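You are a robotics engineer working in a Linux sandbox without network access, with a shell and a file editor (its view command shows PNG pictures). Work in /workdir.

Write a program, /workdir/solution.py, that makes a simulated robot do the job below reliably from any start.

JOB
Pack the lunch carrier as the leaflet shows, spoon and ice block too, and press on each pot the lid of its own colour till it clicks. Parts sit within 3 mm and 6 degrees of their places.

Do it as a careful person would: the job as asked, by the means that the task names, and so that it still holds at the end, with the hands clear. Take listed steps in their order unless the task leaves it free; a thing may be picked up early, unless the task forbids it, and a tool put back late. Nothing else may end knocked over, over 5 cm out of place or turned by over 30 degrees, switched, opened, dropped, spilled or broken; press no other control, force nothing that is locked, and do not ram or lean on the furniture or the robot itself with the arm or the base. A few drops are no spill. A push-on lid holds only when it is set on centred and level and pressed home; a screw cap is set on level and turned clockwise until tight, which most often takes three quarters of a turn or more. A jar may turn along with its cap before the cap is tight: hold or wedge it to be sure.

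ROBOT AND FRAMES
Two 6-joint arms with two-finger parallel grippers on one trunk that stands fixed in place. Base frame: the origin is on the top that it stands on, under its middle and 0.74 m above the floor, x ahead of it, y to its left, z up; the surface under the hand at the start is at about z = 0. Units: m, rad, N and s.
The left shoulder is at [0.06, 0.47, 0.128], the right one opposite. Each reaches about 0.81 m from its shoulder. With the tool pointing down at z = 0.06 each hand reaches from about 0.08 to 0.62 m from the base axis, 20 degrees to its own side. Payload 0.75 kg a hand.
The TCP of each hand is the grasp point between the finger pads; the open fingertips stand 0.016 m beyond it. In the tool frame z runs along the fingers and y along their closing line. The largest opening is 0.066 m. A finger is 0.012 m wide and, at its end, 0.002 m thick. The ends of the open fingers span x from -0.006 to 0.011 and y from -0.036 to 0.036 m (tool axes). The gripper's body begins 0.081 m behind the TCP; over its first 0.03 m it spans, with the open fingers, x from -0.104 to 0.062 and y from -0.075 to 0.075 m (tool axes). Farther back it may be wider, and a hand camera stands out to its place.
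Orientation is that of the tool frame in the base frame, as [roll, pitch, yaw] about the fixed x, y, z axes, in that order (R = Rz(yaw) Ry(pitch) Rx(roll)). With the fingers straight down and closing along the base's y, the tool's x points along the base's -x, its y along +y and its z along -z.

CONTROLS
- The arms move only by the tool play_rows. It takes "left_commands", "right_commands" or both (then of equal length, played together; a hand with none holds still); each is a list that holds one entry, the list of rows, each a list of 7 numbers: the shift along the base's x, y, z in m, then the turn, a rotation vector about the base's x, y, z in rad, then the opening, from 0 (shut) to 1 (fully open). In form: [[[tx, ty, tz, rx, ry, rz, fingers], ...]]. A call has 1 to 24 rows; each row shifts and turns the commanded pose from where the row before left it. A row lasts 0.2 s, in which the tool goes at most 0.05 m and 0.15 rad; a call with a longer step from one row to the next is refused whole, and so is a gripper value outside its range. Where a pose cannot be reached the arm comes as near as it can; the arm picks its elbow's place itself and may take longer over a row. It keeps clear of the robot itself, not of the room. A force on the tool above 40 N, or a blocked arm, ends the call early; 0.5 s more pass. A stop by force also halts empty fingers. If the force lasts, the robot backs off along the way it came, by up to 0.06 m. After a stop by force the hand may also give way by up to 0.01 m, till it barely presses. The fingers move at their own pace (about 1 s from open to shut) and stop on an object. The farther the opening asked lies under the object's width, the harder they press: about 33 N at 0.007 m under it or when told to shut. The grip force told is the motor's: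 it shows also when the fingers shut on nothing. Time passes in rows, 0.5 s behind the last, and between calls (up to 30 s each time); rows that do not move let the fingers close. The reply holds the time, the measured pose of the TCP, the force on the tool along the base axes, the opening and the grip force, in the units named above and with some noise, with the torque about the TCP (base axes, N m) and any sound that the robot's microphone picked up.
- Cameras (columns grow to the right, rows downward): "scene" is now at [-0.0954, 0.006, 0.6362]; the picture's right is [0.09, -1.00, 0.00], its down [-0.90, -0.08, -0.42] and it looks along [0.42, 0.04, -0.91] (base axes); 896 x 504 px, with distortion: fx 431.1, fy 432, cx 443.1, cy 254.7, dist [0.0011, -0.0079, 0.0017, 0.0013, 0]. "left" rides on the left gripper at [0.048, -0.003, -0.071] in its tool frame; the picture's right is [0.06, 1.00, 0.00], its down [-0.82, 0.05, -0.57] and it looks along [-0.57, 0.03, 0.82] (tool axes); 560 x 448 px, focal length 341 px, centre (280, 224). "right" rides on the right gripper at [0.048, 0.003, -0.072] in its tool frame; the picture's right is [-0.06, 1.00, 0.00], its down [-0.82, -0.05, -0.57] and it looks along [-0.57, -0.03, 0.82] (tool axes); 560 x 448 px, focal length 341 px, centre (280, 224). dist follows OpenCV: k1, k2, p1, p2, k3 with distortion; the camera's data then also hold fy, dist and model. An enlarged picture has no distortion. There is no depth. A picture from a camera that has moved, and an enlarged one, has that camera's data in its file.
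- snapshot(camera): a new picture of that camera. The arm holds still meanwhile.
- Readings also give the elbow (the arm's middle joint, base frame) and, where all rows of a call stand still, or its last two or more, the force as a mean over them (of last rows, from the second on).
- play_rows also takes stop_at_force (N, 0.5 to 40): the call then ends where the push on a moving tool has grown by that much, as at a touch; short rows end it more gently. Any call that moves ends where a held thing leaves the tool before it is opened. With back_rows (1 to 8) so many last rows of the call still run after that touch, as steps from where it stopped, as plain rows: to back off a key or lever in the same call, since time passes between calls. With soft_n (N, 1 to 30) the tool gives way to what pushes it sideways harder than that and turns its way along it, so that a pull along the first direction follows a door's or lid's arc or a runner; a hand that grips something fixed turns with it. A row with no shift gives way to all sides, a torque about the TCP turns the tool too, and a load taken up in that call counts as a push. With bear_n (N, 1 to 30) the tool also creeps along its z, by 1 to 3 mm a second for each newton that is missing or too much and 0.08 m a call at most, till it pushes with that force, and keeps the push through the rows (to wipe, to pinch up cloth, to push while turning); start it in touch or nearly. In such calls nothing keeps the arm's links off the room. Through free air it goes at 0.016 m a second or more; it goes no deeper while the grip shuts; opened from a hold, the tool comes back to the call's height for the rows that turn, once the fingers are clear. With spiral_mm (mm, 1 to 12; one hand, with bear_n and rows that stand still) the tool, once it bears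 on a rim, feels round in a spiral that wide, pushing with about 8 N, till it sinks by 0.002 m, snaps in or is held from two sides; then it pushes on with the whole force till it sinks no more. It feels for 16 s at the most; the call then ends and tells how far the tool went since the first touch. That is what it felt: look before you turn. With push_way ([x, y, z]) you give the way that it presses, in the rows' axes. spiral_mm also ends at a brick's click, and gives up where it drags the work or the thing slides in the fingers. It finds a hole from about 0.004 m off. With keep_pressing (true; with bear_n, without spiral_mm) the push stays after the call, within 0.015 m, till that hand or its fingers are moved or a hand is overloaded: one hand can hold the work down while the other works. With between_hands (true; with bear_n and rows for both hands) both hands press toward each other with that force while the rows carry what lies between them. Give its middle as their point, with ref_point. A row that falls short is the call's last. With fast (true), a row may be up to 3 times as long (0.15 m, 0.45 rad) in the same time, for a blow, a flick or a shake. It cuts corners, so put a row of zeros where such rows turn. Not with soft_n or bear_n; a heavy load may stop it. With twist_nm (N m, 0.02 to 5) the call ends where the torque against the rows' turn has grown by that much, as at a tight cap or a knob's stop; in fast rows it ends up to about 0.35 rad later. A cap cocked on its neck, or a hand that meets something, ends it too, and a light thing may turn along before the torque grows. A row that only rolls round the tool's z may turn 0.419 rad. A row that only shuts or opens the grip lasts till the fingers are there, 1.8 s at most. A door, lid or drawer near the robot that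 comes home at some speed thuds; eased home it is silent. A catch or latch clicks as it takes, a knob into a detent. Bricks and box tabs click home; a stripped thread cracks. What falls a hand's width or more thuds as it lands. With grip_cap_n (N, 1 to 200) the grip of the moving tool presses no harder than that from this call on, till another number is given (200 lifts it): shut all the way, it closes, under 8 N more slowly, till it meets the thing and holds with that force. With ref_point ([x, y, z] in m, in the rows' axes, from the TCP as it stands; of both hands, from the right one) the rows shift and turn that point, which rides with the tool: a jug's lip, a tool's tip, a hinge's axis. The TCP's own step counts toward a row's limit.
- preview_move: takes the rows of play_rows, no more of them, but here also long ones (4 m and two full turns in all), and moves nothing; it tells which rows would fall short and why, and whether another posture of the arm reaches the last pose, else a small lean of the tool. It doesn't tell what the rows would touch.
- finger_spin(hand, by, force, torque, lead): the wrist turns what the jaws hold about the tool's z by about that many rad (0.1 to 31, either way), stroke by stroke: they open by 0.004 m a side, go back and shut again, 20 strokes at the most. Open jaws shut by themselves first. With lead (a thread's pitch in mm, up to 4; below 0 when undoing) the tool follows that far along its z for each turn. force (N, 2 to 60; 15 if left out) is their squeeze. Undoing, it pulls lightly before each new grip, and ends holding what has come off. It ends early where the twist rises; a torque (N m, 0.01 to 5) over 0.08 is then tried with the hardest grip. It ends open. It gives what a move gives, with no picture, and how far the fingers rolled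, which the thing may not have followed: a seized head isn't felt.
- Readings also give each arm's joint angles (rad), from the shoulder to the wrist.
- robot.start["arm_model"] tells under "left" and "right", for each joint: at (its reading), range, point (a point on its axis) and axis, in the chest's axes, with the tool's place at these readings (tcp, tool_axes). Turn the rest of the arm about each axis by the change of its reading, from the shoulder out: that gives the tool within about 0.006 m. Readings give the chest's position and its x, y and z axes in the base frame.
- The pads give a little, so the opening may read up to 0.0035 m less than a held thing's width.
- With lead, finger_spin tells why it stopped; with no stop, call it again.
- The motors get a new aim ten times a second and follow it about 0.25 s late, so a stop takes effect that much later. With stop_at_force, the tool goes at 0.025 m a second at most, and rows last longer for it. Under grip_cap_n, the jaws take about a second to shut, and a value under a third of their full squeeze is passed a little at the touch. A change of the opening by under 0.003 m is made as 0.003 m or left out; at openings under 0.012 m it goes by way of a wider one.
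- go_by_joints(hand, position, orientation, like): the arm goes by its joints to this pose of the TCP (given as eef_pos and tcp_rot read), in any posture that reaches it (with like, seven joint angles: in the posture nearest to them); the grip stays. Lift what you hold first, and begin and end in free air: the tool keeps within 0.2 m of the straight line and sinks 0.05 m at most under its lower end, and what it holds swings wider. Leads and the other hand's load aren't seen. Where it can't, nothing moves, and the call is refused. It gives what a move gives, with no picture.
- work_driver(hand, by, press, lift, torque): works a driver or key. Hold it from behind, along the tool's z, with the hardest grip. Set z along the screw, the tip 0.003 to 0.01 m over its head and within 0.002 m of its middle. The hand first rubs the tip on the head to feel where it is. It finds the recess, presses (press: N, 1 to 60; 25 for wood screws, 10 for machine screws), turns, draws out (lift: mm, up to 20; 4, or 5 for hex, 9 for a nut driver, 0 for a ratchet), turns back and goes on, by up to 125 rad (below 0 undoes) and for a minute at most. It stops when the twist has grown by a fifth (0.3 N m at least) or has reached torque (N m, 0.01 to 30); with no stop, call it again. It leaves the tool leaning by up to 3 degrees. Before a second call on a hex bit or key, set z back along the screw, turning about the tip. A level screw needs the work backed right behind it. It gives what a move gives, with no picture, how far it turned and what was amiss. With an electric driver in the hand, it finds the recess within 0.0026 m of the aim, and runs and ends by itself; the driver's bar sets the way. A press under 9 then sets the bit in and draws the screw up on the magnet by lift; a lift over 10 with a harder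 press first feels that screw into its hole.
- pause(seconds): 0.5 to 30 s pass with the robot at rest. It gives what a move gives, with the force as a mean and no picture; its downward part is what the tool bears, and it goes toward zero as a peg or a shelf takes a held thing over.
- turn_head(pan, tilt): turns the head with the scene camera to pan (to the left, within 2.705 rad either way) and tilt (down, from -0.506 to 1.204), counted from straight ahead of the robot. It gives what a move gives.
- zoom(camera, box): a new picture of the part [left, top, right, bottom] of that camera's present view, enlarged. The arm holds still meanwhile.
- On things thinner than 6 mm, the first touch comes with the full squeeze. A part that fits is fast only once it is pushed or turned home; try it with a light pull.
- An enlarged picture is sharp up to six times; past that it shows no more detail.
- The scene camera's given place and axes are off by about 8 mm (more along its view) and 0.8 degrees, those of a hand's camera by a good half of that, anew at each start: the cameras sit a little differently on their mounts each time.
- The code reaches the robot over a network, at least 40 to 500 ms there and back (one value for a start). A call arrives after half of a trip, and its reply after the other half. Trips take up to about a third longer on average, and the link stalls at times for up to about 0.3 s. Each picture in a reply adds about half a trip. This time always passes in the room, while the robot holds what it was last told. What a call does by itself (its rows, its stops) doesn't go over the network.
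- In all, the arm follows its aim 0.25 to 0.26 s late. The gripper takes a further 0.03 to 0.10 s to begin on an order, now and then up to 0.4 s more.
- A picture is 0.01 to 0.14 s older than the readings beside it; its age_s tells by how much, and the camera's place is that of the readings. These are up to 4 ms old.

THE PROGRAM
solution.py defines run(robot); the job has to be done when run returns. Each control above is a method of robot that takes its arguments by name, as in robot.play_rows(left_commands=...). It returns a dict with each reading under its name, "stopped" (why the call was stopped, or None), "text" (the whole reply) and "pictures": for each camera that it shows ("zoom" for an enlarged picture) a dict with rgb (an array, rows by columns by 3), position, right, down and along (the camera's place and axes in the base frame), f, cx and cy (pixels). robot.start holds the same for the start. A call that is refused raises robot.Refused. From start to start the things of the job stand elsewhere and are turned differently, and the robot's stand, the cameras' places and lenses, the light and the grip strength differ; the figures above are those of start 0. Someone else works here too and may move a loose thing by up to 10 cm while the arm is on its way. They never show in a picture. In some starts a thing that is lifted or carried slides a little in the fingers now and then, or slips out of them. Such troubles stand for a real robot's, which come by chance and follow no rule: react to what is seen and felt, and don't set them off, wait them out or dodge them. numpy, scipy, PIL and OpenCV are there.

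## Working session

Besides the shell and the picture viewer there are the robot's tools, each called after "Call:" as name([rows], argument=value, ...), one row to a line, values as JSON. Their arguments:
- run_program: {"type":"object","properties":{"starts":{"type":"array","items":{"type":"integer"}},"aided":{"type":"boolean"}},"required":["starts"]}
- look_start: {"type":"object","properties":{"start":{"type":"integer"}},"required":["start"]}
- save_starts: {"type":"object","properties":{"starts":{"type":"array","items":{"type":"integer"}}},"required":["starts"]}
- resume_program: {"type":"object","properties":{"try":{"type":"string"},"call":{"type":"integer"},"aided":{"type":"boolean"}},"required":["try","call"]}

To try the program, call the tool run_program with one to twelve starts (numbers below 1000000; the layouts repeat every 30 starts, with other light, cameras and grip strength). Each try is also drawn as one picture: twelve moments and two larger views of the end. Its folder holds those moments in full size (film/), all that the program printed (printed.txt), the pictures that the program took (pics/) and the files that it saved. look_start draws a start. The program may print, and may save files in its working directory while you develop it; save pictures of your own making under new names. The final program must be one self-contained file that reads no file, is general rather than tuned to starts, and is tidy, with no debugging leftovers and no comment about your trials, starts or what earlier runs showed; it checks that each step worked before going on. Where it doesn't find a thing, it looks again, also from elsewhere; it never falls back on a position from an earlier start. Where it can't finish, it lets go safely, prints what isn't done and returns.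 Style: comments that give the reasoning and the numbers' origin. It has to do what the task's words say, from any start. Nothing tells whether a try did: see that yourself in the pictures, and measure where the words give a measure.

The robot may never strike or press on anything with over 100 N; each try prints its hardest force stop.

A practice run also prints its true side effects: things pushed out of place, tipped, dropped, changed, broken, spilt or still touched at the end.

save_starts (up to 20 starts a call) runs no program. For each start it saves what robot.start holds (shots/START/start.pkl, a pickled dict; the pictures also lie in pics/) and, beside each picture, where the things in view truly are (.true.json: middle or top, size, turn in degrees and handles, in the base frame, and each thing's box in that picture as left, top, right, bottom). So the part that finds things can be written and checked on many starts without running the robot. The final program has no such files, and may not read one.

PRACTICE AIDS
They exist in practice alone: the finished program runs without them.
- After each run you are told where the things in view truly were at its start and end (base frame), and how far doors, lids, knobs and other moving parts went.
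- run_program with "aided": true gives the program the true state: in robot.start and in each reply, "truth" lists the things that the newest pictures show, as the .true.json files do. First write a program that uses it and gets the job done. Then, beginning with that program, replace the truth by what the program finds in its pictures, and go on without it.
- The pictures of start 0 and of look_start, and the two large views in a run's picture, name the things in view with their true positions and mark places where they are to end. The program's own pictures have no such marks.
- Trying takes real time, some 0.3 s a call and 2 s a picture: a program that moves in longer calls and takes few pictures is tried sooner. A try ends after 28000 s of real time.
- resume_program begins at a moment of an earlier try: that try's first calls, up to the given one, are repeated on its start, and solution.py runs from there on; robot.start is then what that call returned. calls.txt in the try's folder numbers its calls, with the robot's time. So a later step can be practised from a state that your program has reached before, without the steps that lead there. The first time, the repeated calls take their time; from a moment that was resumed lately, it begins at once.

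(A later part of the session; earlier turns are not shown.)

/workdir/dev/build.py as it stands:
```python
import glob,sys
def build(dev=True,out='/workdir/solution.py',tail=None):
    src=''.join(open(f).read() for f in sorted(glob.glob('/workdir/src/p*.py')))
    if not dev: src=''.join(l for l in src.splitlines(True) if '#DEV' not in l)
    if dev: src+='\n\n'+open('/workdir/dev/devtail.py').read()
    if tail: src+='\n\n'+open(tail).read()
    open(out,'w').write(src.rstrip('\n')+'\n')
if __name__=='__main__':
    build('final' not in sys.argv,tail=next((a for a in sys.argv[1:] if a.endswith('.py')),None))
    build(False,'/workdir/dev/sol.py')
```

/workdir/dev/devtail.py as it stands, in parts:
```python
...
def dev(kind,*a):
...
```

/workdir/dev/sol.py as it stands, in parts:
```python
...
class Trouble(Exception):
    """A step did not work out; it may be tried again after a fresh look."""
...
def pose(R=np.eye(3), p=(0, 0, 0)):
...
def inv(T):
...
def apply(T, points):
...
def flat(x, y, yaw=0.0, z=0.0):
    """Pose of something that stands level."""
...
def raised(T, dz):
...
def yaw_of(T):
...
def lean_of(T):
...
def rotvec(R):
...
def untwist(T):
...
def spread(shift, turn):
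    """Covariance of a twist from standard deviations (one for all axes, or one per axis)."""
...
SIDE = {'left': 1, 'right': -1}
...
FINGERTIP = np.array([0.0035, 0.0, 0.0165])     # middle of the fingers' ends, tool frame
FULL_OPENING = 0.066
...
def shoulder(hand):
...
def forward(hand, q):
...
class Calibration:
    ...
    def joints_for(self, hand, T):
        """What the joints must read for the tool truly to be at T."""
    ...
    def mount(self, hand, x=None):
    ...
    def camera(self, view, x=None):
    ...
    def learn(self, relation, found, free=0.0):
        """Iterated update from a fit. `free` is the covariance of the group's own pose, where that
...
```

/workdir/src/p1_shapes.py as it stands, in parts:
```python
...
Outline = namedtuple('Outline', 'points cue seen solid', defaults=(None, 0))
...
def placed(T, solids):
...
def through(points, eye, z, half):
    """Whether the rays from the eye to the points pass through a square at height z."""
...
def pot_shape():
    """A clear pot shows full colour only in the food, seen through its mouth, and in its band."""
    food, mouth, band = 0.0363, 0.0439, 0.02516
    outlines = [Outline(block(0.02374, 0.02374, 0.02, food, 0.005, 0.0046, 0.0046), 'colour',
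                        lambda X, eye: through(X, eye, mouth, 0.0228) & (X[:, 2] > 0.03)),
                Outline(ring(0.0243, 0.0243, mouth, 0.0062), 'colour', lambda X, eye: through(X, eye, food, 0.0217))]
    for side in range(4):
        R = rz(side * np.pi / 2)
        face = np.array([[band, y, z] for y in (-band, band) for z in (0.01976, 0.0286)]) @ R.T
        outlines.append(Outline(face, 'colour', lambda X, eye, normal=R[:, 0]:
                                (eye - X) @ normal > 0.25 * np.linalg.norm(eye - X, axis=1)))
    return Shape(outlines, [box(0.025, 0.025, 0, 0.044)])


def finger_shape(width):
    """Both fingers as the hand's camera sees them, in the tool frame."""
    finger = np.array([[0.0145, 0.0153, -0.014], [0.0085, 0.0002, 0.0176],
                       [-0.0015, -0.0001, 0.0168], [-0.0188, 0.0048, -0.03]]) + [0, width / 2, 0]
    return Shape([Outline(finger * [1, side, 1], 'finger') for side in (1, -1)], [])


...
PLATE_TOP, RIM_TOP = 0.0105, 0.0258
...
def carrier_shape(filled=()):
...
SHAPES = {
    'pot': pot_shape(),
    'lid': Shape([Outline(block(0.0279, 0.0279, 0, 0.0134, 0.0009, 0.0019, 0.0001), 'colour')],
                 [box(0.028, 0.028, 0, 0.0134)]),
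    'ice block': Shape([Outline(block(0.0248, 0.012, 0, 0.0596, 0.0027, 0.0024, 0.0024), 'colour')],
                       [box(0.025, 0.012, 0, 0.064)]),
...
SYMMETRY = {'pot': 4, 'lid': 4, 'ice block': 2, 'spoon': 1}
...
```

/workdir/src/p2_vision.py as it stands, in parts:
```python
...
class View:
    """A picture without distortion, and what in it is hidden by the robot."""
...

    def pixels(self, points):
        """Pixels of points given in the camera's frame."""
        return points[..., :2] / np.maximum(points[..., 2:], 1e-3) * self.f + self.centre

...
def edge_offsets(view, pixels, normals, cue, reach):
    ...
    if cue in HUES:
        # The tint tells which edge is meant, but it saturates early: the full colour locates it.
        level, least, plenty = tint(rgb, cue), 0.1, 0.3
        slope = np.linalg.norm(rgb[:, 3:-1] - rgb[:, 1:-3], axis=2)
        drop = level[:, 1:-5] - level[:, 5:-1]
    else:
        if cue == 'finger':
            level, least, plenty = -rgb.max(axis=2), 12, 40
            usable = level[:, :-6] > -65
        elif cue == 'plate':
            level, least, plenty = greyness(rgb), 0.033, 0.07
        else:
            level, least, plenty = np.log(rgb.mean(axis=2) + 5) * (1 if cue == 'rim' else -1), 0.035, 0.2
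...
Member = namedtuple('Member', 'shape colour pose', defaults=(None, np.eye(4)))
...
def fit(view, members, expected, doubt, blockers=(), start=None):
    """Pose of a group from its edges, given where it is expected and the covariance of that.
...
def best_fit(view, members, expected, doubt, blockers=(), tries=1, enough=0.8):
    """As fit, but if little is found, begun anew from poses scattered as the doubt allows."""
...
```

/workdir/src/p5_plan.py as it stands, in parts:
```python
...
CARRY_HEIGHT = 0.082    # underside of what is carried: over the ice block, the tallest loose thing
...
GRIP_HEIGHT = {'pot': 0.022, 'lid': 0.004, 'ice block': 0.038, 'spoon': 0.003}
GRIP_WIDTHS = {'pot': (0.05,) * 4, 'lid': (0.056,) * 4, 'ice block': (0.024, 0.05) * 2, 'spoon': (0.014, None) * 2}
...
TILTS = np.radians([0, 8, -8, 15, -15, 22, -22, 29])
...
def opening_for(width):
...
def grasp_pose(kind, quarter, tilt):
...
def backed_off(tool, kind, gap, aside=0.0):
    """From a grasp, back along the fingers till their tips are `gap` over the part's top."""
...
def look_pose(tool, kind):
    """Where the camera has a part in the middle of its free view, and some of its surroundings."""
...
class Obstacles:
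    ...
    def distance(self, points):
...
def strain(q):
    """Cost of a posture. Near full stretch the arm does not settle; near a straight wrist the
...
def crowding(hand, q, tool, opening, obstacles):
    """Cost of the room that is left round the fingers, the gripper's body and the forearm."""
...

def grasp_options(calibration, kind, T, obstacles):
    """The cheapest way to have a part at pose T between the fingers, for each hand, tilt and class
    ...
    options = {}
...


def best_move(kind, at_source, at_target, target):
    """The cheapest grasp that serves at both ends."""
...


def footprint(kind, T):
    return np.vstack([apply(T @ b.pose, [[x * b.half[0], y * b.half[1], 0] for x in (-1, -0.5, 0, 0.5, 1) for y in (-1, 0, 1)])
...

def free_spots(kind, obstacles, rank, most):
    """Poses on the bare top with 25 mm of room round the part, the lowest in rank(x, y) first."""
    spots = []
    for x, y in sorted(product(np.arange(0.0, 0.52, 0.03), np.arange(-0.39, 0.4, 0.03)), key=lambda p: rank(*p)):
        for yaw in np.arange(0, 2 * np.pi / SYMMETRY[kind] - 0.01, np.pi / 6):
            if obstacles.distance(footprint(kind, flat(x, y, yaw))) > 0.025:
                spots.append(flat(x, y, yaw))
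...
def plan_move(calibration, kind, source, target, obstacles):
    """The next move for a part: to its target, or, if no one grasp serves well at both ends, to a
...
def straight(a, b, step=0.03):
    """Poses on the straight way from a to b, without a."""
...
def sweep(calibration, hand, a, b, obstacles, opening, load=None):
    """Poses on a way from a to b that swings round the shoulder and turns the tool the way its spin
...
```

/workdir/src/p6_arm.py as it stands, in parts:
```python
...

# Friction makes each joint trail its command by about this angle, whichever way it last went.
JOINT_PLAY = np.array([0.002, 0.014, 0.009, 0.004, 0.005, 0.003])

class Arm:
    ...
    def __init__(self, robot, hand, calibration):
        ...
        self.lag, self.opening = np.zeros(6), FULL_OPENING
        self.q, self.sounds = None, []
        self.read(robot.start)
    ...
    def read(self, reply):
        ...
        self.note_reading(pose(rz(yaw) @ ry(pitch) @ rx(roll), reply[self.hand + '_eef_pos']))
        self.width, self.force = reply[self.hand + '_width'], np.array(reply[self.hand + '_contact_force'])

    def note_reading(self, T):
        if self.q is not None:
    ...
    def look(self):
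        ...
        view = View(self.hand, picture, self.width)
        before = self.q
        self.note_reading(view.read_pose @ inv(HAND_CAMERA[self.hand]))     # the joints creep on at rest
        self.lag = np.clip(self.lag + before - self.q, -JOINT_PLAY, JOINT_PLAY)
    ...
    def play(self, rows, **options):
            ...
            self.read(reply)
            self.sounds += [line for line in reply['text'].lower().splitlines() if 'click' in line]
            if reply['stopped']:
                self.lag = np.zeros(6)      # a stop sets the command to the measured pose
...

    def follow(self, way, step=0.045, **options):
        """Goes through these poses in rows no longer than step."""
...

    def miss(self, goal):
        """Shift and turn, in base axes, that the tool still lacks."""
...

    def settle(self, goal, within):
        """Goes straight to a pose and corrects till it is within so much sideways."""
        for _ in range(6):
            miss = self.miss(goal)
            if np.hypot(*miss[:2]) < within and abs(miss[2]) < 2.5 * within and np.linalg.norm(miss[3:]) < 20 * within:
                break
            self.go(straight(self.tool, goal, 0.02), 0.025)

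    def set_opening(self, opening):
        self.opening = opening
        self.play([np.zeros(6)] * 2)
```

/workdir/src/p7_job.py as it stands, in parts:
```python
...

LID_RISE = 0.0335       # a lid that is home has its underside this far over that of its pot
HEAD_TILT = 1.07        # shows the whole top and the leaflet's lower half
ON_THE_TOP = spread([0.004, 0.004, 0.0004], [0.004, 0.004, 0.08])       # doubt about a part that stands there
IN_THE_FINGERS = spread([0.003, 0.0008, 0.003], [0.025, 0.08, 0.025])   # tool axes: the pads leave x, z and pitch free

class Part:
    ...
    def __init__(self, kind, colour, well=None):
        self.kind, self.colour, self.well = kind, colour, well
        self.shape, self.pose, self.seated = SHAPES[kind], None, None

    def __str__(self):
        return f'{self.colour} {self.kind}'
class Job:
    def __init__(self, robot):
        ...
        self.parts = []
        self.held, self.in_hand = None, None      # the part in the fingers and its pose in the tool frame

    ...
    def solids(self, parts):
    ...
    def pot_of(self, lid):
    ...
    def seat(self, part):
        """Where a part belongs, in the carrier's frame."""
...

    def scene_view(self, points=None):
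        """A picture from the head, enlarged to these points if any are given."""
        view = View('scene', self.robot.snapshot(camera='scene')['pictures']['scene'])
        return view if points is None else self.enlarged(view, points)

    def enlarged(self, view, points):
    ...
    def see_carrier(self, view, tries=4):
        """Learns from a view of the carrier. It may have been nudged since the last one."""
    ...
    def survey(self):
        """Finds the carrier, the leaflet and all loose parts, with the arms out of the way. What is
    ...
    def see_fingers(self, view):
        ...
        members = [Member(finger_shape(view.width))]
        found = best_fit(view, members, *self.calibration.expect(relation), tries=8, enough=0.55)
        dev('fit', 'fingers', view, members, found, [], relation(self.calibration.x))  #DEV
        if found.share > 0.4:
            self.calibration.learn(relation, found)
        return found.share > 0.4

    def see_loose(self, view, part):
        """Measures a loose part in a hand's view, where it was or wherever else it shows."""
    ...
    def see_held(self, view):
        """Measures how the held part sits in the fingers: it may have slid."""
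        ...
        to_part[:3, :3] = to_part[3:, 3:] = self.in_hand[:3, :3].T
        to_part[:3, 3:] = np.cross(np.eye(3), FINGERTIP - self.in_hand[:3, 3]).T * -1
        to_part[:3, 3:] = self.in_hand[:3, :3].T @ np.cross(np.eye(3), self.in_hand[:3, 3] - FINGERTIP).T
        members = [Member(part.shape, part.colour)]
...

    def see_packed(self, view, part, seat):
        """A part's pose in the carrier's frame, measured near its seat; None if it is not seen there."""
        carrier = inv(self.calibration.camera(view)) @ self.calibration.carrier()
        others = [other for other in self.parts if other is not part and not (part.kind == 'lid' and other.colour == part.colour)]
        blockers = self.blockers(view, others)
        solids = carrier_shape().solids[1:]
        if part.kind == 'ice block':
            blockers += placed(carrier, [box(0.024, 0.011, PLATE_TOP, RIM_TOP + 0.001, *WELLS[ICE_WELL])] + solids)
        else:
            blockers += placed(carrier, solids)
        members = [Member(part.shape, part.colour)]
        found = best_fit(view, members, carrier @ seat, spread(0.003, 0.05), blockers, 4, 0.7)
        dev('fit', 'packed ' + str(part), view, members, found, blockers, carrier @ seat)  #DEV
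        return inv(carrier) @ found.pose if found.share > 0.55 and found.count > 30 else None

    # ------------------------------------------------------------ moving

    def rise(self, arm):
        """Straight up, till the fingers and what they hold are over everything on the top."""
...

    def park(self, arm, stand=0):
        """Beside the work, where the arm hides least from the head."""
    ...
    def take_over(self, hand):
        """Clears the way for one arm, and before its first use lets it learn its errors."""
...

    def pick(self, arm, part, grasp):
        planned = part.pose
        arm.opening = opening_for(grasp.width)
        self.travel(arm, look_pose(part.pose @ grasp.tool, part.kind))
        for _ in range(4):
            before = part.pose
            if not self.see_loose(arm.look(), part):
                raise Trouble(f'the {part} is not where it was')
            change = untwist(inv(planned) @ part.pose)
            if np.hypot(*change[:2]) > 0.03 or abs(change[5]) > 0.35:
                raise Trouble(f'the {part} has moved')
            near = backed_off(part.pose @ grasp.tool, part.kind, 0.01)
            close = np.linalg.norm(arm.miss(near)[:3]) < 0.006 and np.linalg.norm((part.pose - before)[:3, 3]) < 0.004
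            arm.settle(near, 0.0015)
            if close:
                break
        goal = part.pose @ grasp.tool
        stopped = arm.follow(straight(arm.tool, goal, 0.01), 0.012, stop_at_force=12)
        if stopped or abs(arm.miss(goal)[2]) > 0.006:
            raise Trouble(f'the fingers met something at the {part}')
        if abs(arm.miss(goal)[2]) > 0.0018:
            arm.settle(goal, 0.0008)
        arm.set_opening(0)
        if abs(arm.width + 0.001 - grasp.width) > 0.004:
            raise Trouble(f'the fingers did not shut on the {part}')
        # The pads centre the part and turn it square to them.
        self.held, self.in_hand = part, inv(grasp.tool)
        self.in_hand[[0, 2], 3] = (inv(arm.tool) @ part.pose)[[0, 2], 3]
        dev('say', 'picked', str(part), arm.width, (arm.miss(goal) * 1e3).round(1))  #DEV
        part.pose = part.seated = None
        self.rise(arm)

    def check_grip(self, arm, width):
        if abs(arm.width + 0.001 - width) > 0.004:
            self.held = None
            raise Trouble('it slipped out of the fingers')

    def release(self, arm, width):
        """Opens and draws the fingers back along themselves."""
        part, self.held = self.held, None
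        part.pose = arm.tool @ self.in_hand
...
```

```bash
cd /workdir; python - <<'E'
def sub(path,pairs):
    s=open(path).read()
    for a,b in pairs:
        assert a in s,(path,a[:60])
        s=s.replace(a,b)
    open(path,'w').write(s)
def between(path,a,b,new):
    s=open(path).read(); i=s.index(a); j=s.index(b,i) if b else len(s); open(path,'w').write(s[:i]+new+s[j:])
import inspect
open('dev/ed.py','w').write('''def sub(path,pairs):
    path='/workdir/src/'+path; s=open(path).read()
    for a,b in pairs:
        assert s.count(a)==1,(path,s.count(a),a[:60])
        s=s.replace(a,b)
    open(path,'w').write(s)
def between(path,a,b,new):
    path='/workdir/src/'+path; s=open(path).read(); i=s.index(a); j=s.index(b,i) if b else len(s); open(path,'w').write(s[:i]+new+s[j:])
''')
sub('src/p1_shapes.py',[
("lambda X, eye: through(X, eye, mouth, 0.0228) & (X[:, 2] > 0.03)),","lambda X, eye: through(X, eye, mouth, 0.0241) & (X[:, 2] > 0.03)),"),
("'colour', lambda X, eye: through(X, eye, food, 0.0217))]","'colour', lambda X, eye: through(X, eye, food - 0.003, 0.0234))]"),
("[-0.0188, 0.0048, -0.03]])","[-0.0129, 0.0031, -0.014]])"),
("Outline(finger * [1, side, 1], 'finger') for","Outline(finger * [1, side, 1], 'finger', lambda X, eye: X[:, 2] > -0.0139) for"),
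])
sub('src/p2_vision.py',[("level[:, :-6] > -65","level[:, :-6] > -100"),
('''    def pixels(self, points):''','''    def hide_fingers(self, mount):
        """Lit fingers are not black enough to be told by that. They widen on out of the picture."""
        for finger in finger_shape(self.width).outlines:
            corners = self.pixels(apply(inv(mount), finger.points))
            corners[[0, 3]] += 8 * (corners[[0, 3]] - corners[[1, 2]])
            cv2.fillConvexPoly(self.hidden, np.int32(corners), 1)
            cv2.polylines(self.hidden, [np.int32(corners)], True, 1, 9)

    def pixels(self, points):''')])
sub('src/p6_arm.py',[
("        before = self.q\n","        view.hide_fingers(self.calibration.mount(self.hand))\n        before = self.q\n"),
("self.q, self.sounds = None, []","self.q, self.snaps = None, 0"),
("            self.sounds += [line for line in reply['text'].lower().splitlines() if 'click' in line]\n",""),
("        self.width, self.force = reply[self.hand + '_width'], np.array(reply[self.hand + '_contact_force'])\n",
"        self.width, self.force = reply[self.hand + '_width'], np.array(reply[self.hand + '_contact_force'])\n        self.snaps += any(word in reply.get('heard', '') for word in ('snap', 'click'))\n"),
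("""# Friction makes each joint trail its command by about this angle, whichever way it last went.
JOINT_PLAY = np.array([0.002, 0.014, 0.009, 0.004, 0.005, 0.003])""","""# Friction makes each joint trail its command by about this angle, whichever way it last crept.
# After a brisk move the arm's momentum has carried it on, and less than half of that is left.
JOINT_PLAY = np.array([0.003, 0.014, 0.009, 0.004, 0.005, 0.004])
BRISK, SLOW = 0.045, 0.006      # lengths of a row"""),
])
between('src/p6_arm.py',"    def follow(self","    def miss(self",'''    def follow(self, way, step, **options):
        """Goes through these poses in rows no longer than step."""
        q, lag, rows = self.q, self.lag, []
        command, play = forward(self.hand, q + lag), JOINT_PLAY * (1 if step <= SLOW else 0.4)
        for T in way:
            ahead = self.calibration.joints_for(self.hand, T)
            lag = lag + (np.sign(ahead - q) * play - lag) * np.minimum(1, np.abs(ahead - q) / 0.003)
            q = ahead
            for following in straight(command, forward(self.hand, q + lag), step):
                rows.append(np.r_[following[:3, 3] - command[:3, 3], rotvec(following[:3, :3] @ command[:3, :3].T)])
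                command = following
        stopped = self.play(rows + [np.zeros(6)], **options)
        if not stopped:
            self.lag = np.clip(q + lag - self.q, -JOINT_PLAY, JOINT_PLAY)
        dev('move', self.hand, q - self.q, self.miss(way[-1]), len(rows), stopped, self.force)  #DEV
        return stopped

    def go(self, way, step=BRISK):
        """As follow, through free air."""
        stopped = self.follow(way, step)
        if stopped or np.linalg.norm(self.miss(way[-1])[:3]) > 0.04:
            raise Trouble(stopped or f'the {self.hand} arm fell short')

    def go_straight(self, goal, step):
        self.go(straight(self.tool, goal, 0.02), step)

    def feel(self, goal, force):
        """Goes slowly toward a pose till the push grows by this force; tells whether it did."""
        return bool(self.follow(straight(self.tool, goal, 0.02), SLOW, stop_at_force=force))

''')
between('src/p6_arm.py',"    def settle(self","    def set_opening",'''    def settle(self, goal, within):
        """Creeps down to a pose till it is within so much sideways. Each correction also sinks a
        little, so that the shoulder, which has the most play, need not turn back."""
        self.go_straight(raised(goal, 0.006), SLOW)
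        for _ in range(6):
            miss = self.miss(goal)
            if np.hypot(*miss[:2]) < within and abs(miss[2]) < 0.004 and np.linalg.norm(miss[3:]) < 0.02:
                break
            self.go_straight(raised(goal, np.clip(-miss[2] - 0.002, -0.001, 0.003)), SLOW)

''')
sub('src/p7_job.py',[
("LID_RISE = 0.0335 ","LID_RISE = 0.0347 "),
("spread([0.003, 0.0008, 0.003], [0.025, 0.08, 0.025])","spread([0.003, 0.0005, 0.003], [0.01, 0.06, 0.012])"),
("        to_part[:3, 3:] = np.cross(np.eye(3), FINGERTIP - self.in_hand[:3, 3]).T * -1\n",""),
("self.in_hand[:3, :3].T @ np.cross(np.eye(3), self.in_hand[:3, 3] - FINGERTIP).T","self.in_hand[:3, :3].T @ np.cross(np.eye(3), self.in_hand[:3, 3] - (0.003, 0, 0.01)).T"),
("        self.shape, self.pose, self.seated = SHAPES[kind], None, None\n","        self.shape, self.pose, self.seated = SHAPES[kind], None, None\n        self.done, self.troubles = False, 0\n"),
("        self.held, self.in_hand = None, None      # the part in the fingers and its pose in the tool frame","        self.held = self.grasp = self.in_hand = None      # the part in the fingers; its pose in the tool frame"),
("found.share > 0.4:\n            self.calibration.learn(relation, found)\n        return found.share > 0.4","found.share > 0.55:\n            self.calibration.learn(relation, found)\n        return found.share > 0.55"),
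("tries=8, enough=0.55","tries=8"),
("        view = View('scene', self.robot.snapshot(camera='scene')['pictures']['scene'])\n        return view if points is None else self.enlarged(view, points)","        return View('scene', self.robot.snapshot(camera='scene')['pictures']['scene'])"),
('''    def scene_view(self, points=None):
        """A picture from the head, enlarged to these points if any are given."""
''','''    def scene_view(self):
'''),
])
between('src/p7_job.py',"    def see_packed","    # ------------------------------------------------------------ moving",'''    def see_packed(self, view, part, seat):
        """A part's pose in the carrier's frame, measured near its seat; None if it is not seen there."""
        carrier = inv(self.calibration.camera(view)) @ self.calibration.carrier()
        others = [other for other in self.parts if other is not part and not (part.kind == 'lid' and other.colour == part.colour)]
        blockers = self.blockers(view, others) + placed(carrier, carrier_shape().solids[1:])
        members = [Member(part.shape, part.colour)]
        found = best_fit(view, members, carrier @ seat, spread(0.003, 0.05), blockers, 4, 0.7)
        dev('fit', 'packed ' + str(part), view, members, found, blockers, carrier @ seat)  #DEV
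        if found.share < 0.55 or found.count < 30:
            return None
        T = inv(carrier) @ found.pose
        if part.kind == 'pot' and abs(T[2, 3] - seat[2, 3]) < 0.004 and lean_of(T) < 0.1:
            # It stands on the well's floor. Knowing that, its place is measured better, for the lid.
            level = flat(T[0, 3], T[1, 3], yaw_of(T), seat[2, 3])
            T = inv(carrier) @ fit(view, members, carrier @ level, spread([0.001, 0.001, 0.0003], [0.003, 0.003, 0.02]), blockers).pose
        return T

''')
between('src/p7_job.py',"    def rise(self","    def park(self",'''    def lowest(self, tool):
        """Height of the fingertips, or of what they hold, with the tool at this pose."""
        points = [FINGERTIP] if not self.held else apply(self.in_hand, corners(self.held.shape))
        return apply(tool, points)[:, 2].min()

    def rise(self, arm):
        """Straight up, till the fingers and what they hold are over everything on the top."""
        lacking = CARRY_HEIGHT - self.lowest(arm.tool)
        if lacking > 0.006:
            arm.go_straight(raised(arm.tool, lacking), 0.015)

    def travel(self, arm, goal):
        """Up, round to over the goal and down to it."""
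        self.rise(arm)
        load = apply(self.in_hand, corners(self.held.shape)) if self.held else None
        lacking = max(0, CARRY_HEIGHT - self.lowest(goal))
        arm.go(sweep(self.calibration, arm.hand, arm.tool, raised(goal, lacking), self.obstacles(), max(arm.width, arm.opening), load))
        if lacking > 0.008:
            arm.go_straight(goal, 0.015)

''')
between('src/p7_job.py',"    def pick(self",None,'''    def pick(self, arm, part, grasp):
        planned = part.pose
        arm.opening = opening_for(grasp.width)
        self.travel(arm, look_pose(part.pose @ grasp.tool, part.kind))
        # It is measured from afar, and again from just over it in case someone has moved it since.
        for look in range(4):
            before = part.pose
            if not self.see_loose(arm.look(), part):
                raise Trouble(f'the {part} is not where it was')
            change = untwist(inv(planned) @ part.pose)
            if np.hypot(*change[:2]) > 0.035 or abs(change[5]) > 0.35:
                raise Trouble(f'the {part} has moved')
            if look and np.linalg.norm((part.pose - before)[:3, 3]) < 0.003:
                break
            arm.settle(backed_off(part.pose @ grasp.tool, part.kind, 0.008), 0.002)
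        goal = part.pose @ grasp.tool
        if arm.feel(goal, 12) and arm.miss(goal)[2] < -0.003:
            raise Trouble(f'the fingers met something at the {part}')
        for _ in range(3):
            miss = arm.miss(goal)
            if abs(miss[2]) > (0.0018 if GRIP_HEIGHT[part.kind] < 0.01 else 0.004) or np.hypot(*miss[:2]) > 0.0025:
                arm.feel(goal, 12)
        arm.set_opening(0)
        if not self.gripping(arm, grasp):
            raise Trouble(f'the fingers did not shut on the {part}')
        # The pads centre the part and turn it square to them.
        self.held, self.grasp, self.in_hand = part, grasp, inv(grasp.tool)
        self.in_hand[[0, 2], 3] = (inv(arm.tool) @ part.pose)[[0, 2], 3]
        dev('say', 'picked', str(part), arm.width, (arm.miss(goal) * 1e3).round(1))  #DEV
        part.pose = part.seated = None
        self.rise(arm)

    def gripping(self, arm, grasp):
        """The pads give, so the opening reads up to 3.5 mm less than the width between them."""
        return -0.0045 < arm.width - grasp.width < 0.003

    def measure_held(self, arm):
        if not self.gripping(arm, self.grasp):
            raise Trouble(f'the {self.held} slipped out of the fingers')
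        view = arm.look()
        self.see_held(view)
        return view

    def release(self, arm):
        """Opens and draws the fingers back along themselves, to where the camera has the part in view."""
        part, self.held = self.held, None
        part.pose = arm.tool @ self.in_hand
        arm.set_opening(opening_for(self.grasp.width))
        tool = arm.tool
        arm.go(straight(tool, backed_off(tool, part.kind, 0.01), 0.01) + [look_pose(tool, part.kind)], 0.012)

    def set_down(self, arm, spot):
        part = self.held
        self.travel(arm, raised(spot, CARRY_HEIGHT) @ inv(self.in_hand))
        self.measure_held(arm)
        arm.go_straight(raised(spot, 0.025) @ inv(self.in_hand), 0.012)
        arm.feel(raised(spot, -0.006) @ inv(self.in_hand), 7)
        self.release(arm)
        part.pose = spot
        if not self.see_loose(arm.look(), part):
            raise Trouble(f'the {part} does not stand where it was put')

    def insert(self, arm, seat):
        """Lowers the held part onto its seat (carrier's frame), and presses it home if it is a lid."""
        part = self.held
        entry = {'spoon': 0.027, 'lid': PLATE_TOP + 0.044}.get(part.kind, RIM_TOP) - seat[2, 3]

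        def goal(height):
            return self.calibration.carrier() @ raised(seat, height) @ inv(self.in_hand)

        def measure():
            if not self.see_carrier(self.measure_held(arm)):
                raise Trouble('the carrier is not where it was')

        self.travel(arm, goal(CARRY_HEIGHT + 0.005 - seat[2, 3]))
        measure()
        for _ in range(4):
            if np.linalg.norm(arm.miss(goal(entry + 0.018))[:3]) > 0.006:
                arm.go_straight(goal(entry + 0.018), 0.012)
                measure()
            arm.settle(goal(entry + 0.005), 0.0012)
            dev('say', 'hover', (arm.miss(goal(entry + 0.005)) * 1e3).round(1))  #DEV
            if not arm.feel(goal(-0.003), 8):
                arm.feel(goal(-0.005), 8)
            dev('say', 'down', (arm.miss(goal(0)) * 1e3).round(1), arm.force)  #DEV
            # A lid rests 2 mm high till it is pressed. Anything that stops much higher sits on a rim.
            if arm.miss(goal(0))[2] > -0.005:
                break
        else:
            raise Trouble(f'the {part} does not go in')
        part.done = part.kind != 'lid' or self.press(arm)
        self.release(arm)
        self.check_packed(arm, part, seat)

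    def check_packed(self, arm, part, seat):
        view = arm.look()
        self.see_carrier(view)
        seen = self.see_packed(view, part, seat)
        dev('say', 'packed', str(part), None if seen is None else (untwist(inv(seat) @ seen) * 1e3).round(1))  #DEV
        if seen is None or not sits_well(seat, seen):
            part.done, part.seated = False, None
            raise Trouble(f'the {part} does not sit in its place')
        part.seated, part.pose = seen, None

    def press(self, arm):
        """Pushes down, some 4 N more each time, till the lid snaps; tells whether it did. The arm
        yields like a spring, the softer the farther it reaches out."""
        reach = np.linalg.norm(arm.tool[:2, 3] - shoulder(arm.hand)[:2])
        step, snaps, top, pushed = np.array([0, 0, -0.0105 * reach ** 2, 0, 0, 0]), arm.snaps, arm.tool[2, 3], 0
        while arm.snaps == snaps and pushed < 16 and arm.force[2] < 35 and top - arm.tool[2, 3] < 0.008:
            pushed = 0 if arm.play([step / 2, step / 2, 0 * step]) else pushed + 1
            dev('say', 'press', round((top - arm.tool[2, 3]) * 1e3, 1), arm.force, arm.width, arm.snaps - snaps)  #DEV
            if not pushed:
                break
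        if pushed:
            arm.play([-step * pushed / 3] * 3)
        return arm.snaps > snaps

    def pack(self, part):
        """One pick and place: to the part's seat, or to a spot from where it can get there."""
        carrier = self.calibration.carrier()
        move = plan_move(self.calibration, part.kind, part.pose, carrier @ self.seat(part), self.obstacles(part))
        dev('say', 'MOVE', str(part), move.grasp.hand, round(move.cost, 2), round(np.degrees(np.arcsin(move.grasp.tool[2, 0]))), move.target[:3, 3].round(3))  #DEV
        arm = self.take_over(move.grasp.hand)
        self.pick(arm, part, move.grasp)
        if move.target[2, 3] > 0:
            self.insert(arm, inv(carrier) @ move.target)
        else:
            self.set_down(arm, move.target)

    def recover(self):
        """Gets the hands clear, finds everything anew and puts down what is still held."""
        for arm in self.arms.values():
            if self.held and arm.hand == self.grasp.hand and self.gripping(arm, self.grasp):
                continue
            if self.held and arm.hand == self.grasp.hand:
                self.held = None
            if arm.opening == 0:
                arm.set_opening(opening_for(arm.width))
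        self.survey()
        if self.held:
            arm, kind = self.arms[self.grasp.hand], self.held.kind
            obstacles, foot = self.obstacles(), shoulder(arm.hand)[:2]
            spots = free_spots(kind, obstacles, lambda x, y: np.hypot(x - 0.3, y - 0.5 * foot[1]), 60)
            self.set_down(arm, min(spots, key=lambda spot: holding_cost(self.calibration, arm.hand, kind, spot, inv(self.in_hand), FULL_OPENING, obstacles)))

    def next_part(self):
        for part in self.parts:
            if not part.done and part.troubles < MOST_TROUBLES and (part.kind != 'lid' or self.pot_of(part).done):
                return part
        return None

    def do(self):
        astray, part = True, None
        for _ in range(80):
            try:
                if astray:
                    self.recover()
                astray, part = False, self.next_part()
                if part is None:
                    break
                if part.seated is not None:
                    raise Trouble(f'the {part} did not click')
                if part.pose is None:
                    raise Trouble(f'the {part} was not found')
                self.pack(part)
            except (Trouble, self.robot.Refused) as trouble:
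                print(trouble)
                dev('say', 'TROUBLE', trouble)  #DEV
                astray = True
                if part:
                    part.troubles += 1
        for arm in self.arms.values():
            self.park(arm)
        missing = [str(part) for part in self.parts if not part.done]
        print('Not done: ' + ', '.join(missing) if missing else 'The carrier is packed.')


def sits_well(seat, T):
    """The task allows 3 mm and 6 degrees; the measurement may be off by some tenths of a millimetre."""
    error = untwist(inv(seat) @ T)
    return np.hypot(*error[:2]) < 0.0025 and abs(error[2]) < 0.003 and np.linalg.norm(error[3:]) < 0.09


def run(robot):
    Job(robot).do()
''')
sub('src/p7_job.py',[("HEAD_TILT = 1.07 ","MOST_TROUBLES = 3       # with one part, before it is given up\nHEAD_TILT = 1.07 ")])
between('src/p5_plan.py',"def grasp_options","def best_move",'''def holding_cost(calibration, hand, kind, T, grip, opening, obstacles):
    """Cost of taking or leaving a part at pose T with the tool at `grip` in the part's frame."""
    tool = T @ grip
    poses = [tool, look_pose(tool, kind), raised(tool, max(0.02, CARRY_HEIGHT - T[2, 3]))]
    joints = [calibration.joints_for(hand, p) for p in poses]
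    cost = max(strain(q) for q in joints) + 0.04 * abs(joints[0][5])
    if np.isfinite(cost):
        cost += max(crowding(hand, q, p, opening, obstacles) for q, p in zip(joints, poses))
    return cost


def grasp_options(calibration, kind, T, obstacles):
    """The cheapest way to have a part at pose T between the fingers, for each hand, tilt and class
    of grasps. Grasps of one class differ only by the part's symmetry. Values: cost, quarter."""
    options = {}
    for hand, quarter, tilt in product(SIDE, range(4), TILTS):
        width = GRIP_WIDTHS[kind][quarter]
        if width and np.linalg.norm(T[:3, 3] - shoulder(hand)) < 0.75:
            cost = holding_cost(calibration, hand, kind, T, grasp_pose(kind, quarter, tilt), opening_for(width), obstacles)
            key, cost = (hand, tilt, quarter % (4 // SYMMETRY[kind])), cost + (tilt / 0.5) ** 2
            if cost < options.get(key, (np.inf,))[0]:
                options[key] = cost, quarter
    return options


''')
between('src/p5_plan.py',"def footprint","def free_spots",'''def corners(shape):
    """Points on the upper and lower face of a shape's solids."""
    return np.vstack([apply(b.pose, list(product((-1, -0.5, 0, 0.5, 1), (-1, 0, 1), (-1, 1))) * b.half) for b in shape.solids])


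''')
sub('src/p5_plan.py',[("obstacles.distance(footprint(kind, flat(x, y, yaw)))","obstacles.distance(apply(flat(x, y, yaw), points))"),("    spots = []\n","    spots, points = [], corners(SHAPES[kind])\n")])
E
python - <<'E'
import pickle
L=pickle.load(open('/workdir/runs/009_start4/log.pkl','rb'))
print([ (e[1],{k:v for k,v in e[4].items() if 'hear' in k}) for e in L if e[0]=='call' and 'heard' in e[4]['text']])
E
python dev/build.py
```

```text
[(75, {'heard': 'snap'})]
```

Call:
run_program(starts=[4,1])

```text
start 4: the program ran to its end; ended at 937 s after 511 calls; force stops 0; side effects: none; picture: runs/010_start4/film.png
truly, at the start (base frame, m): lunch carrier middle [0.239, 0.016, 0.014], turned -95.0 degrees; carrot pot middle [0.309, 0.261, 0.022], turned 28.0 degrees; pea pot middle [0.449, 0.346, 0.022], turned -15.0 degrees; plum pot middle [0.045, 0.101, 0.022], turned 167.0 degrees; mango pot middle [0.069, 0.242, 0.022], turned 104.0 degrees; beetroot pot middle [0.443, 0.067, 0.022], turned -148.0 degrees; ice block middle [0.393, 0.236, 0.032], turned 140.0 degrees; feeding spoon middle [0.542, -0.298, 0.006], turned 10.0 degrees; orange pot lid middle [0.309, -0.187, 0.007], turned 57.0 degrees; green pot lid middle [0.215, -0.171, 0.007], turned 109.0 degrees; purple pot lid middle [0.253, -0.289, 0.007], turned 48.0 degrees; yellow pot lid middle [0.035, -0.191, 0.007], turned -76.0 degrees; red pot lid middle [0.377, -0.282, 0.007], turned -49.0 degrees; leaflet middle [0.601, 0.031, 0.133], turned -92.0 degrees
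truly, at the end (base frame, m): lunch carrier middle [0.239, 0.016, 0.014], turned -95.0 degrees; carrot pot middle [0.305, 0.09, 0.032], turned -5.0 degrees; pea pot middle [0.299, 0.011, 0.032], turned -95.0 degrees; plum pot middle [0.292, -0.07, 0.032], turned 175.0 degrees; mango pot middle [0.225, 0.096, 0.032], turned 85.0 degrees; beetroot pot middle [0.22, 0.018, 0.032], turned -94.0 degrees; ice block middle [0.213, -0.061, 0.042], turned 85.0 degrees; feeding spoon middle [0.157, 0.027, 0.024], turned -95.0 degrees; orange pot lid middle [0.305, 0.09, 0.052], turned 85.0 degrees; green pot lid middle [0.299, 0.011, 0.052], turned 85.0 degrees; purple pot lid middle [0.292, -0.07, 0.052], turned 85.0 degrees; yellow pot lid middle [0.225, 0.096, 0.052], turned -95.0 degrees; red pot lid middle [0.331, -0.3, 0.007], turned -60.0 degrees
the carrier is not where it was
the yellow lid does not sit in its place
the yellow lid was not found
the carrier is not where it was
the carrier is not where it was
the carrier is not where it was
the carrier is not where it was
Not done: yellow lid, red lid
real 694 cpu 24 pics 124

start 1: the program ran to its end; ended at 1241 s after 570 calls; force stops 0; side effects: none; picture: runs/010_start1/film.png
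truly, at the start (base frame, m): lunch carrier middle [0.352, -0.116, 0.014], turned -99.0 degrees; carrot pot middle [0.102, -0.049, 0.022], turned -108.0 degrees; pea pot middle [0.328, 0.194, 0.022], turned 123.0 degrees; plum pot middle [0.31, 0.278, 0.022], turned 163.0 degrees; mango pot middle [0.427, 0.104, 0.022], turned -102.0 degrees; beetroot pot middle [0.496, 0.193, 0.022], turned 73.0 degrees; ice block middle [0.131, 0.027, 0.032], turned -179.0 degrees; feeding spoon middle [0.427, -0.444, 0.006], turned 65.0 degrees; orange pot lid middle [0.091, -0.317, 0.007], turned -43.0 degrees; green pot lid middle [0.138, -0.202, 0.007], turned -156.0 degrees; purple pot lid middle [0.21, -0.478, 0.007], turned -108.0 degrees; yellow pot lid middle [0.313, -0.329, 0.007], turned 27.0 degrees; red pot lid middle [0.415, -0.321, 0.007], turned -109.0 degrees; leaflet middle [0.599, -0.118, 0.133], turned -87.0 degrees
truly, at the end (base frame, m): lunch carrier middle [0.353, -0.115, 0.014], turned -99.0 degrees; carrot pot middle [0.424, -0.045, 0.032], turned 81.0 degrees; pea pot middle [0.412, -0.125, 0.032], turned 81.0 degrees; plum pot middle [0.4, -0.204, 0.032], turned -9.0 degrees; mango pot middle [0.345, -0.034, 0.032], turned 171.0 degrees; beetroot pot middle [0.333, -0.113, 0.032], turned -99.0 degrees; ice block middle [0.321, -0.192, 0.042], turned 81.0 degrees; feeding spoon middle [0.271, -0.097, 0.024], turned -99.0 degrees; orange pot lid middle [0.424, -0.045, 0.052], turned 81.0 degrees; green pot lid middle [0.412, -0.125, 0.052], turned 171.0 degrees; purple pot lid middle [0.4, -0.204, 0.052], turned 171.0 degrees; yellow pot lid middle [0.345, -0.034, 0.052], turned 81.0 degrees; red pot lid middle [0.278, -0.337, 0.007], turned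 -150.0 degrees
stopped in row 11 (right hand): the held thing left the tool; the commanded pose is now the measured one
the purple lid does not go in
the yellow lid does not sit in its place
the yellow lid was not found
the yellow lid was not found
the carrier is not where it was
the carrier is not where it was
the carrier is not where it was
Not done: yellow lid, red lid
real 873 cpu 44 pics 132
```

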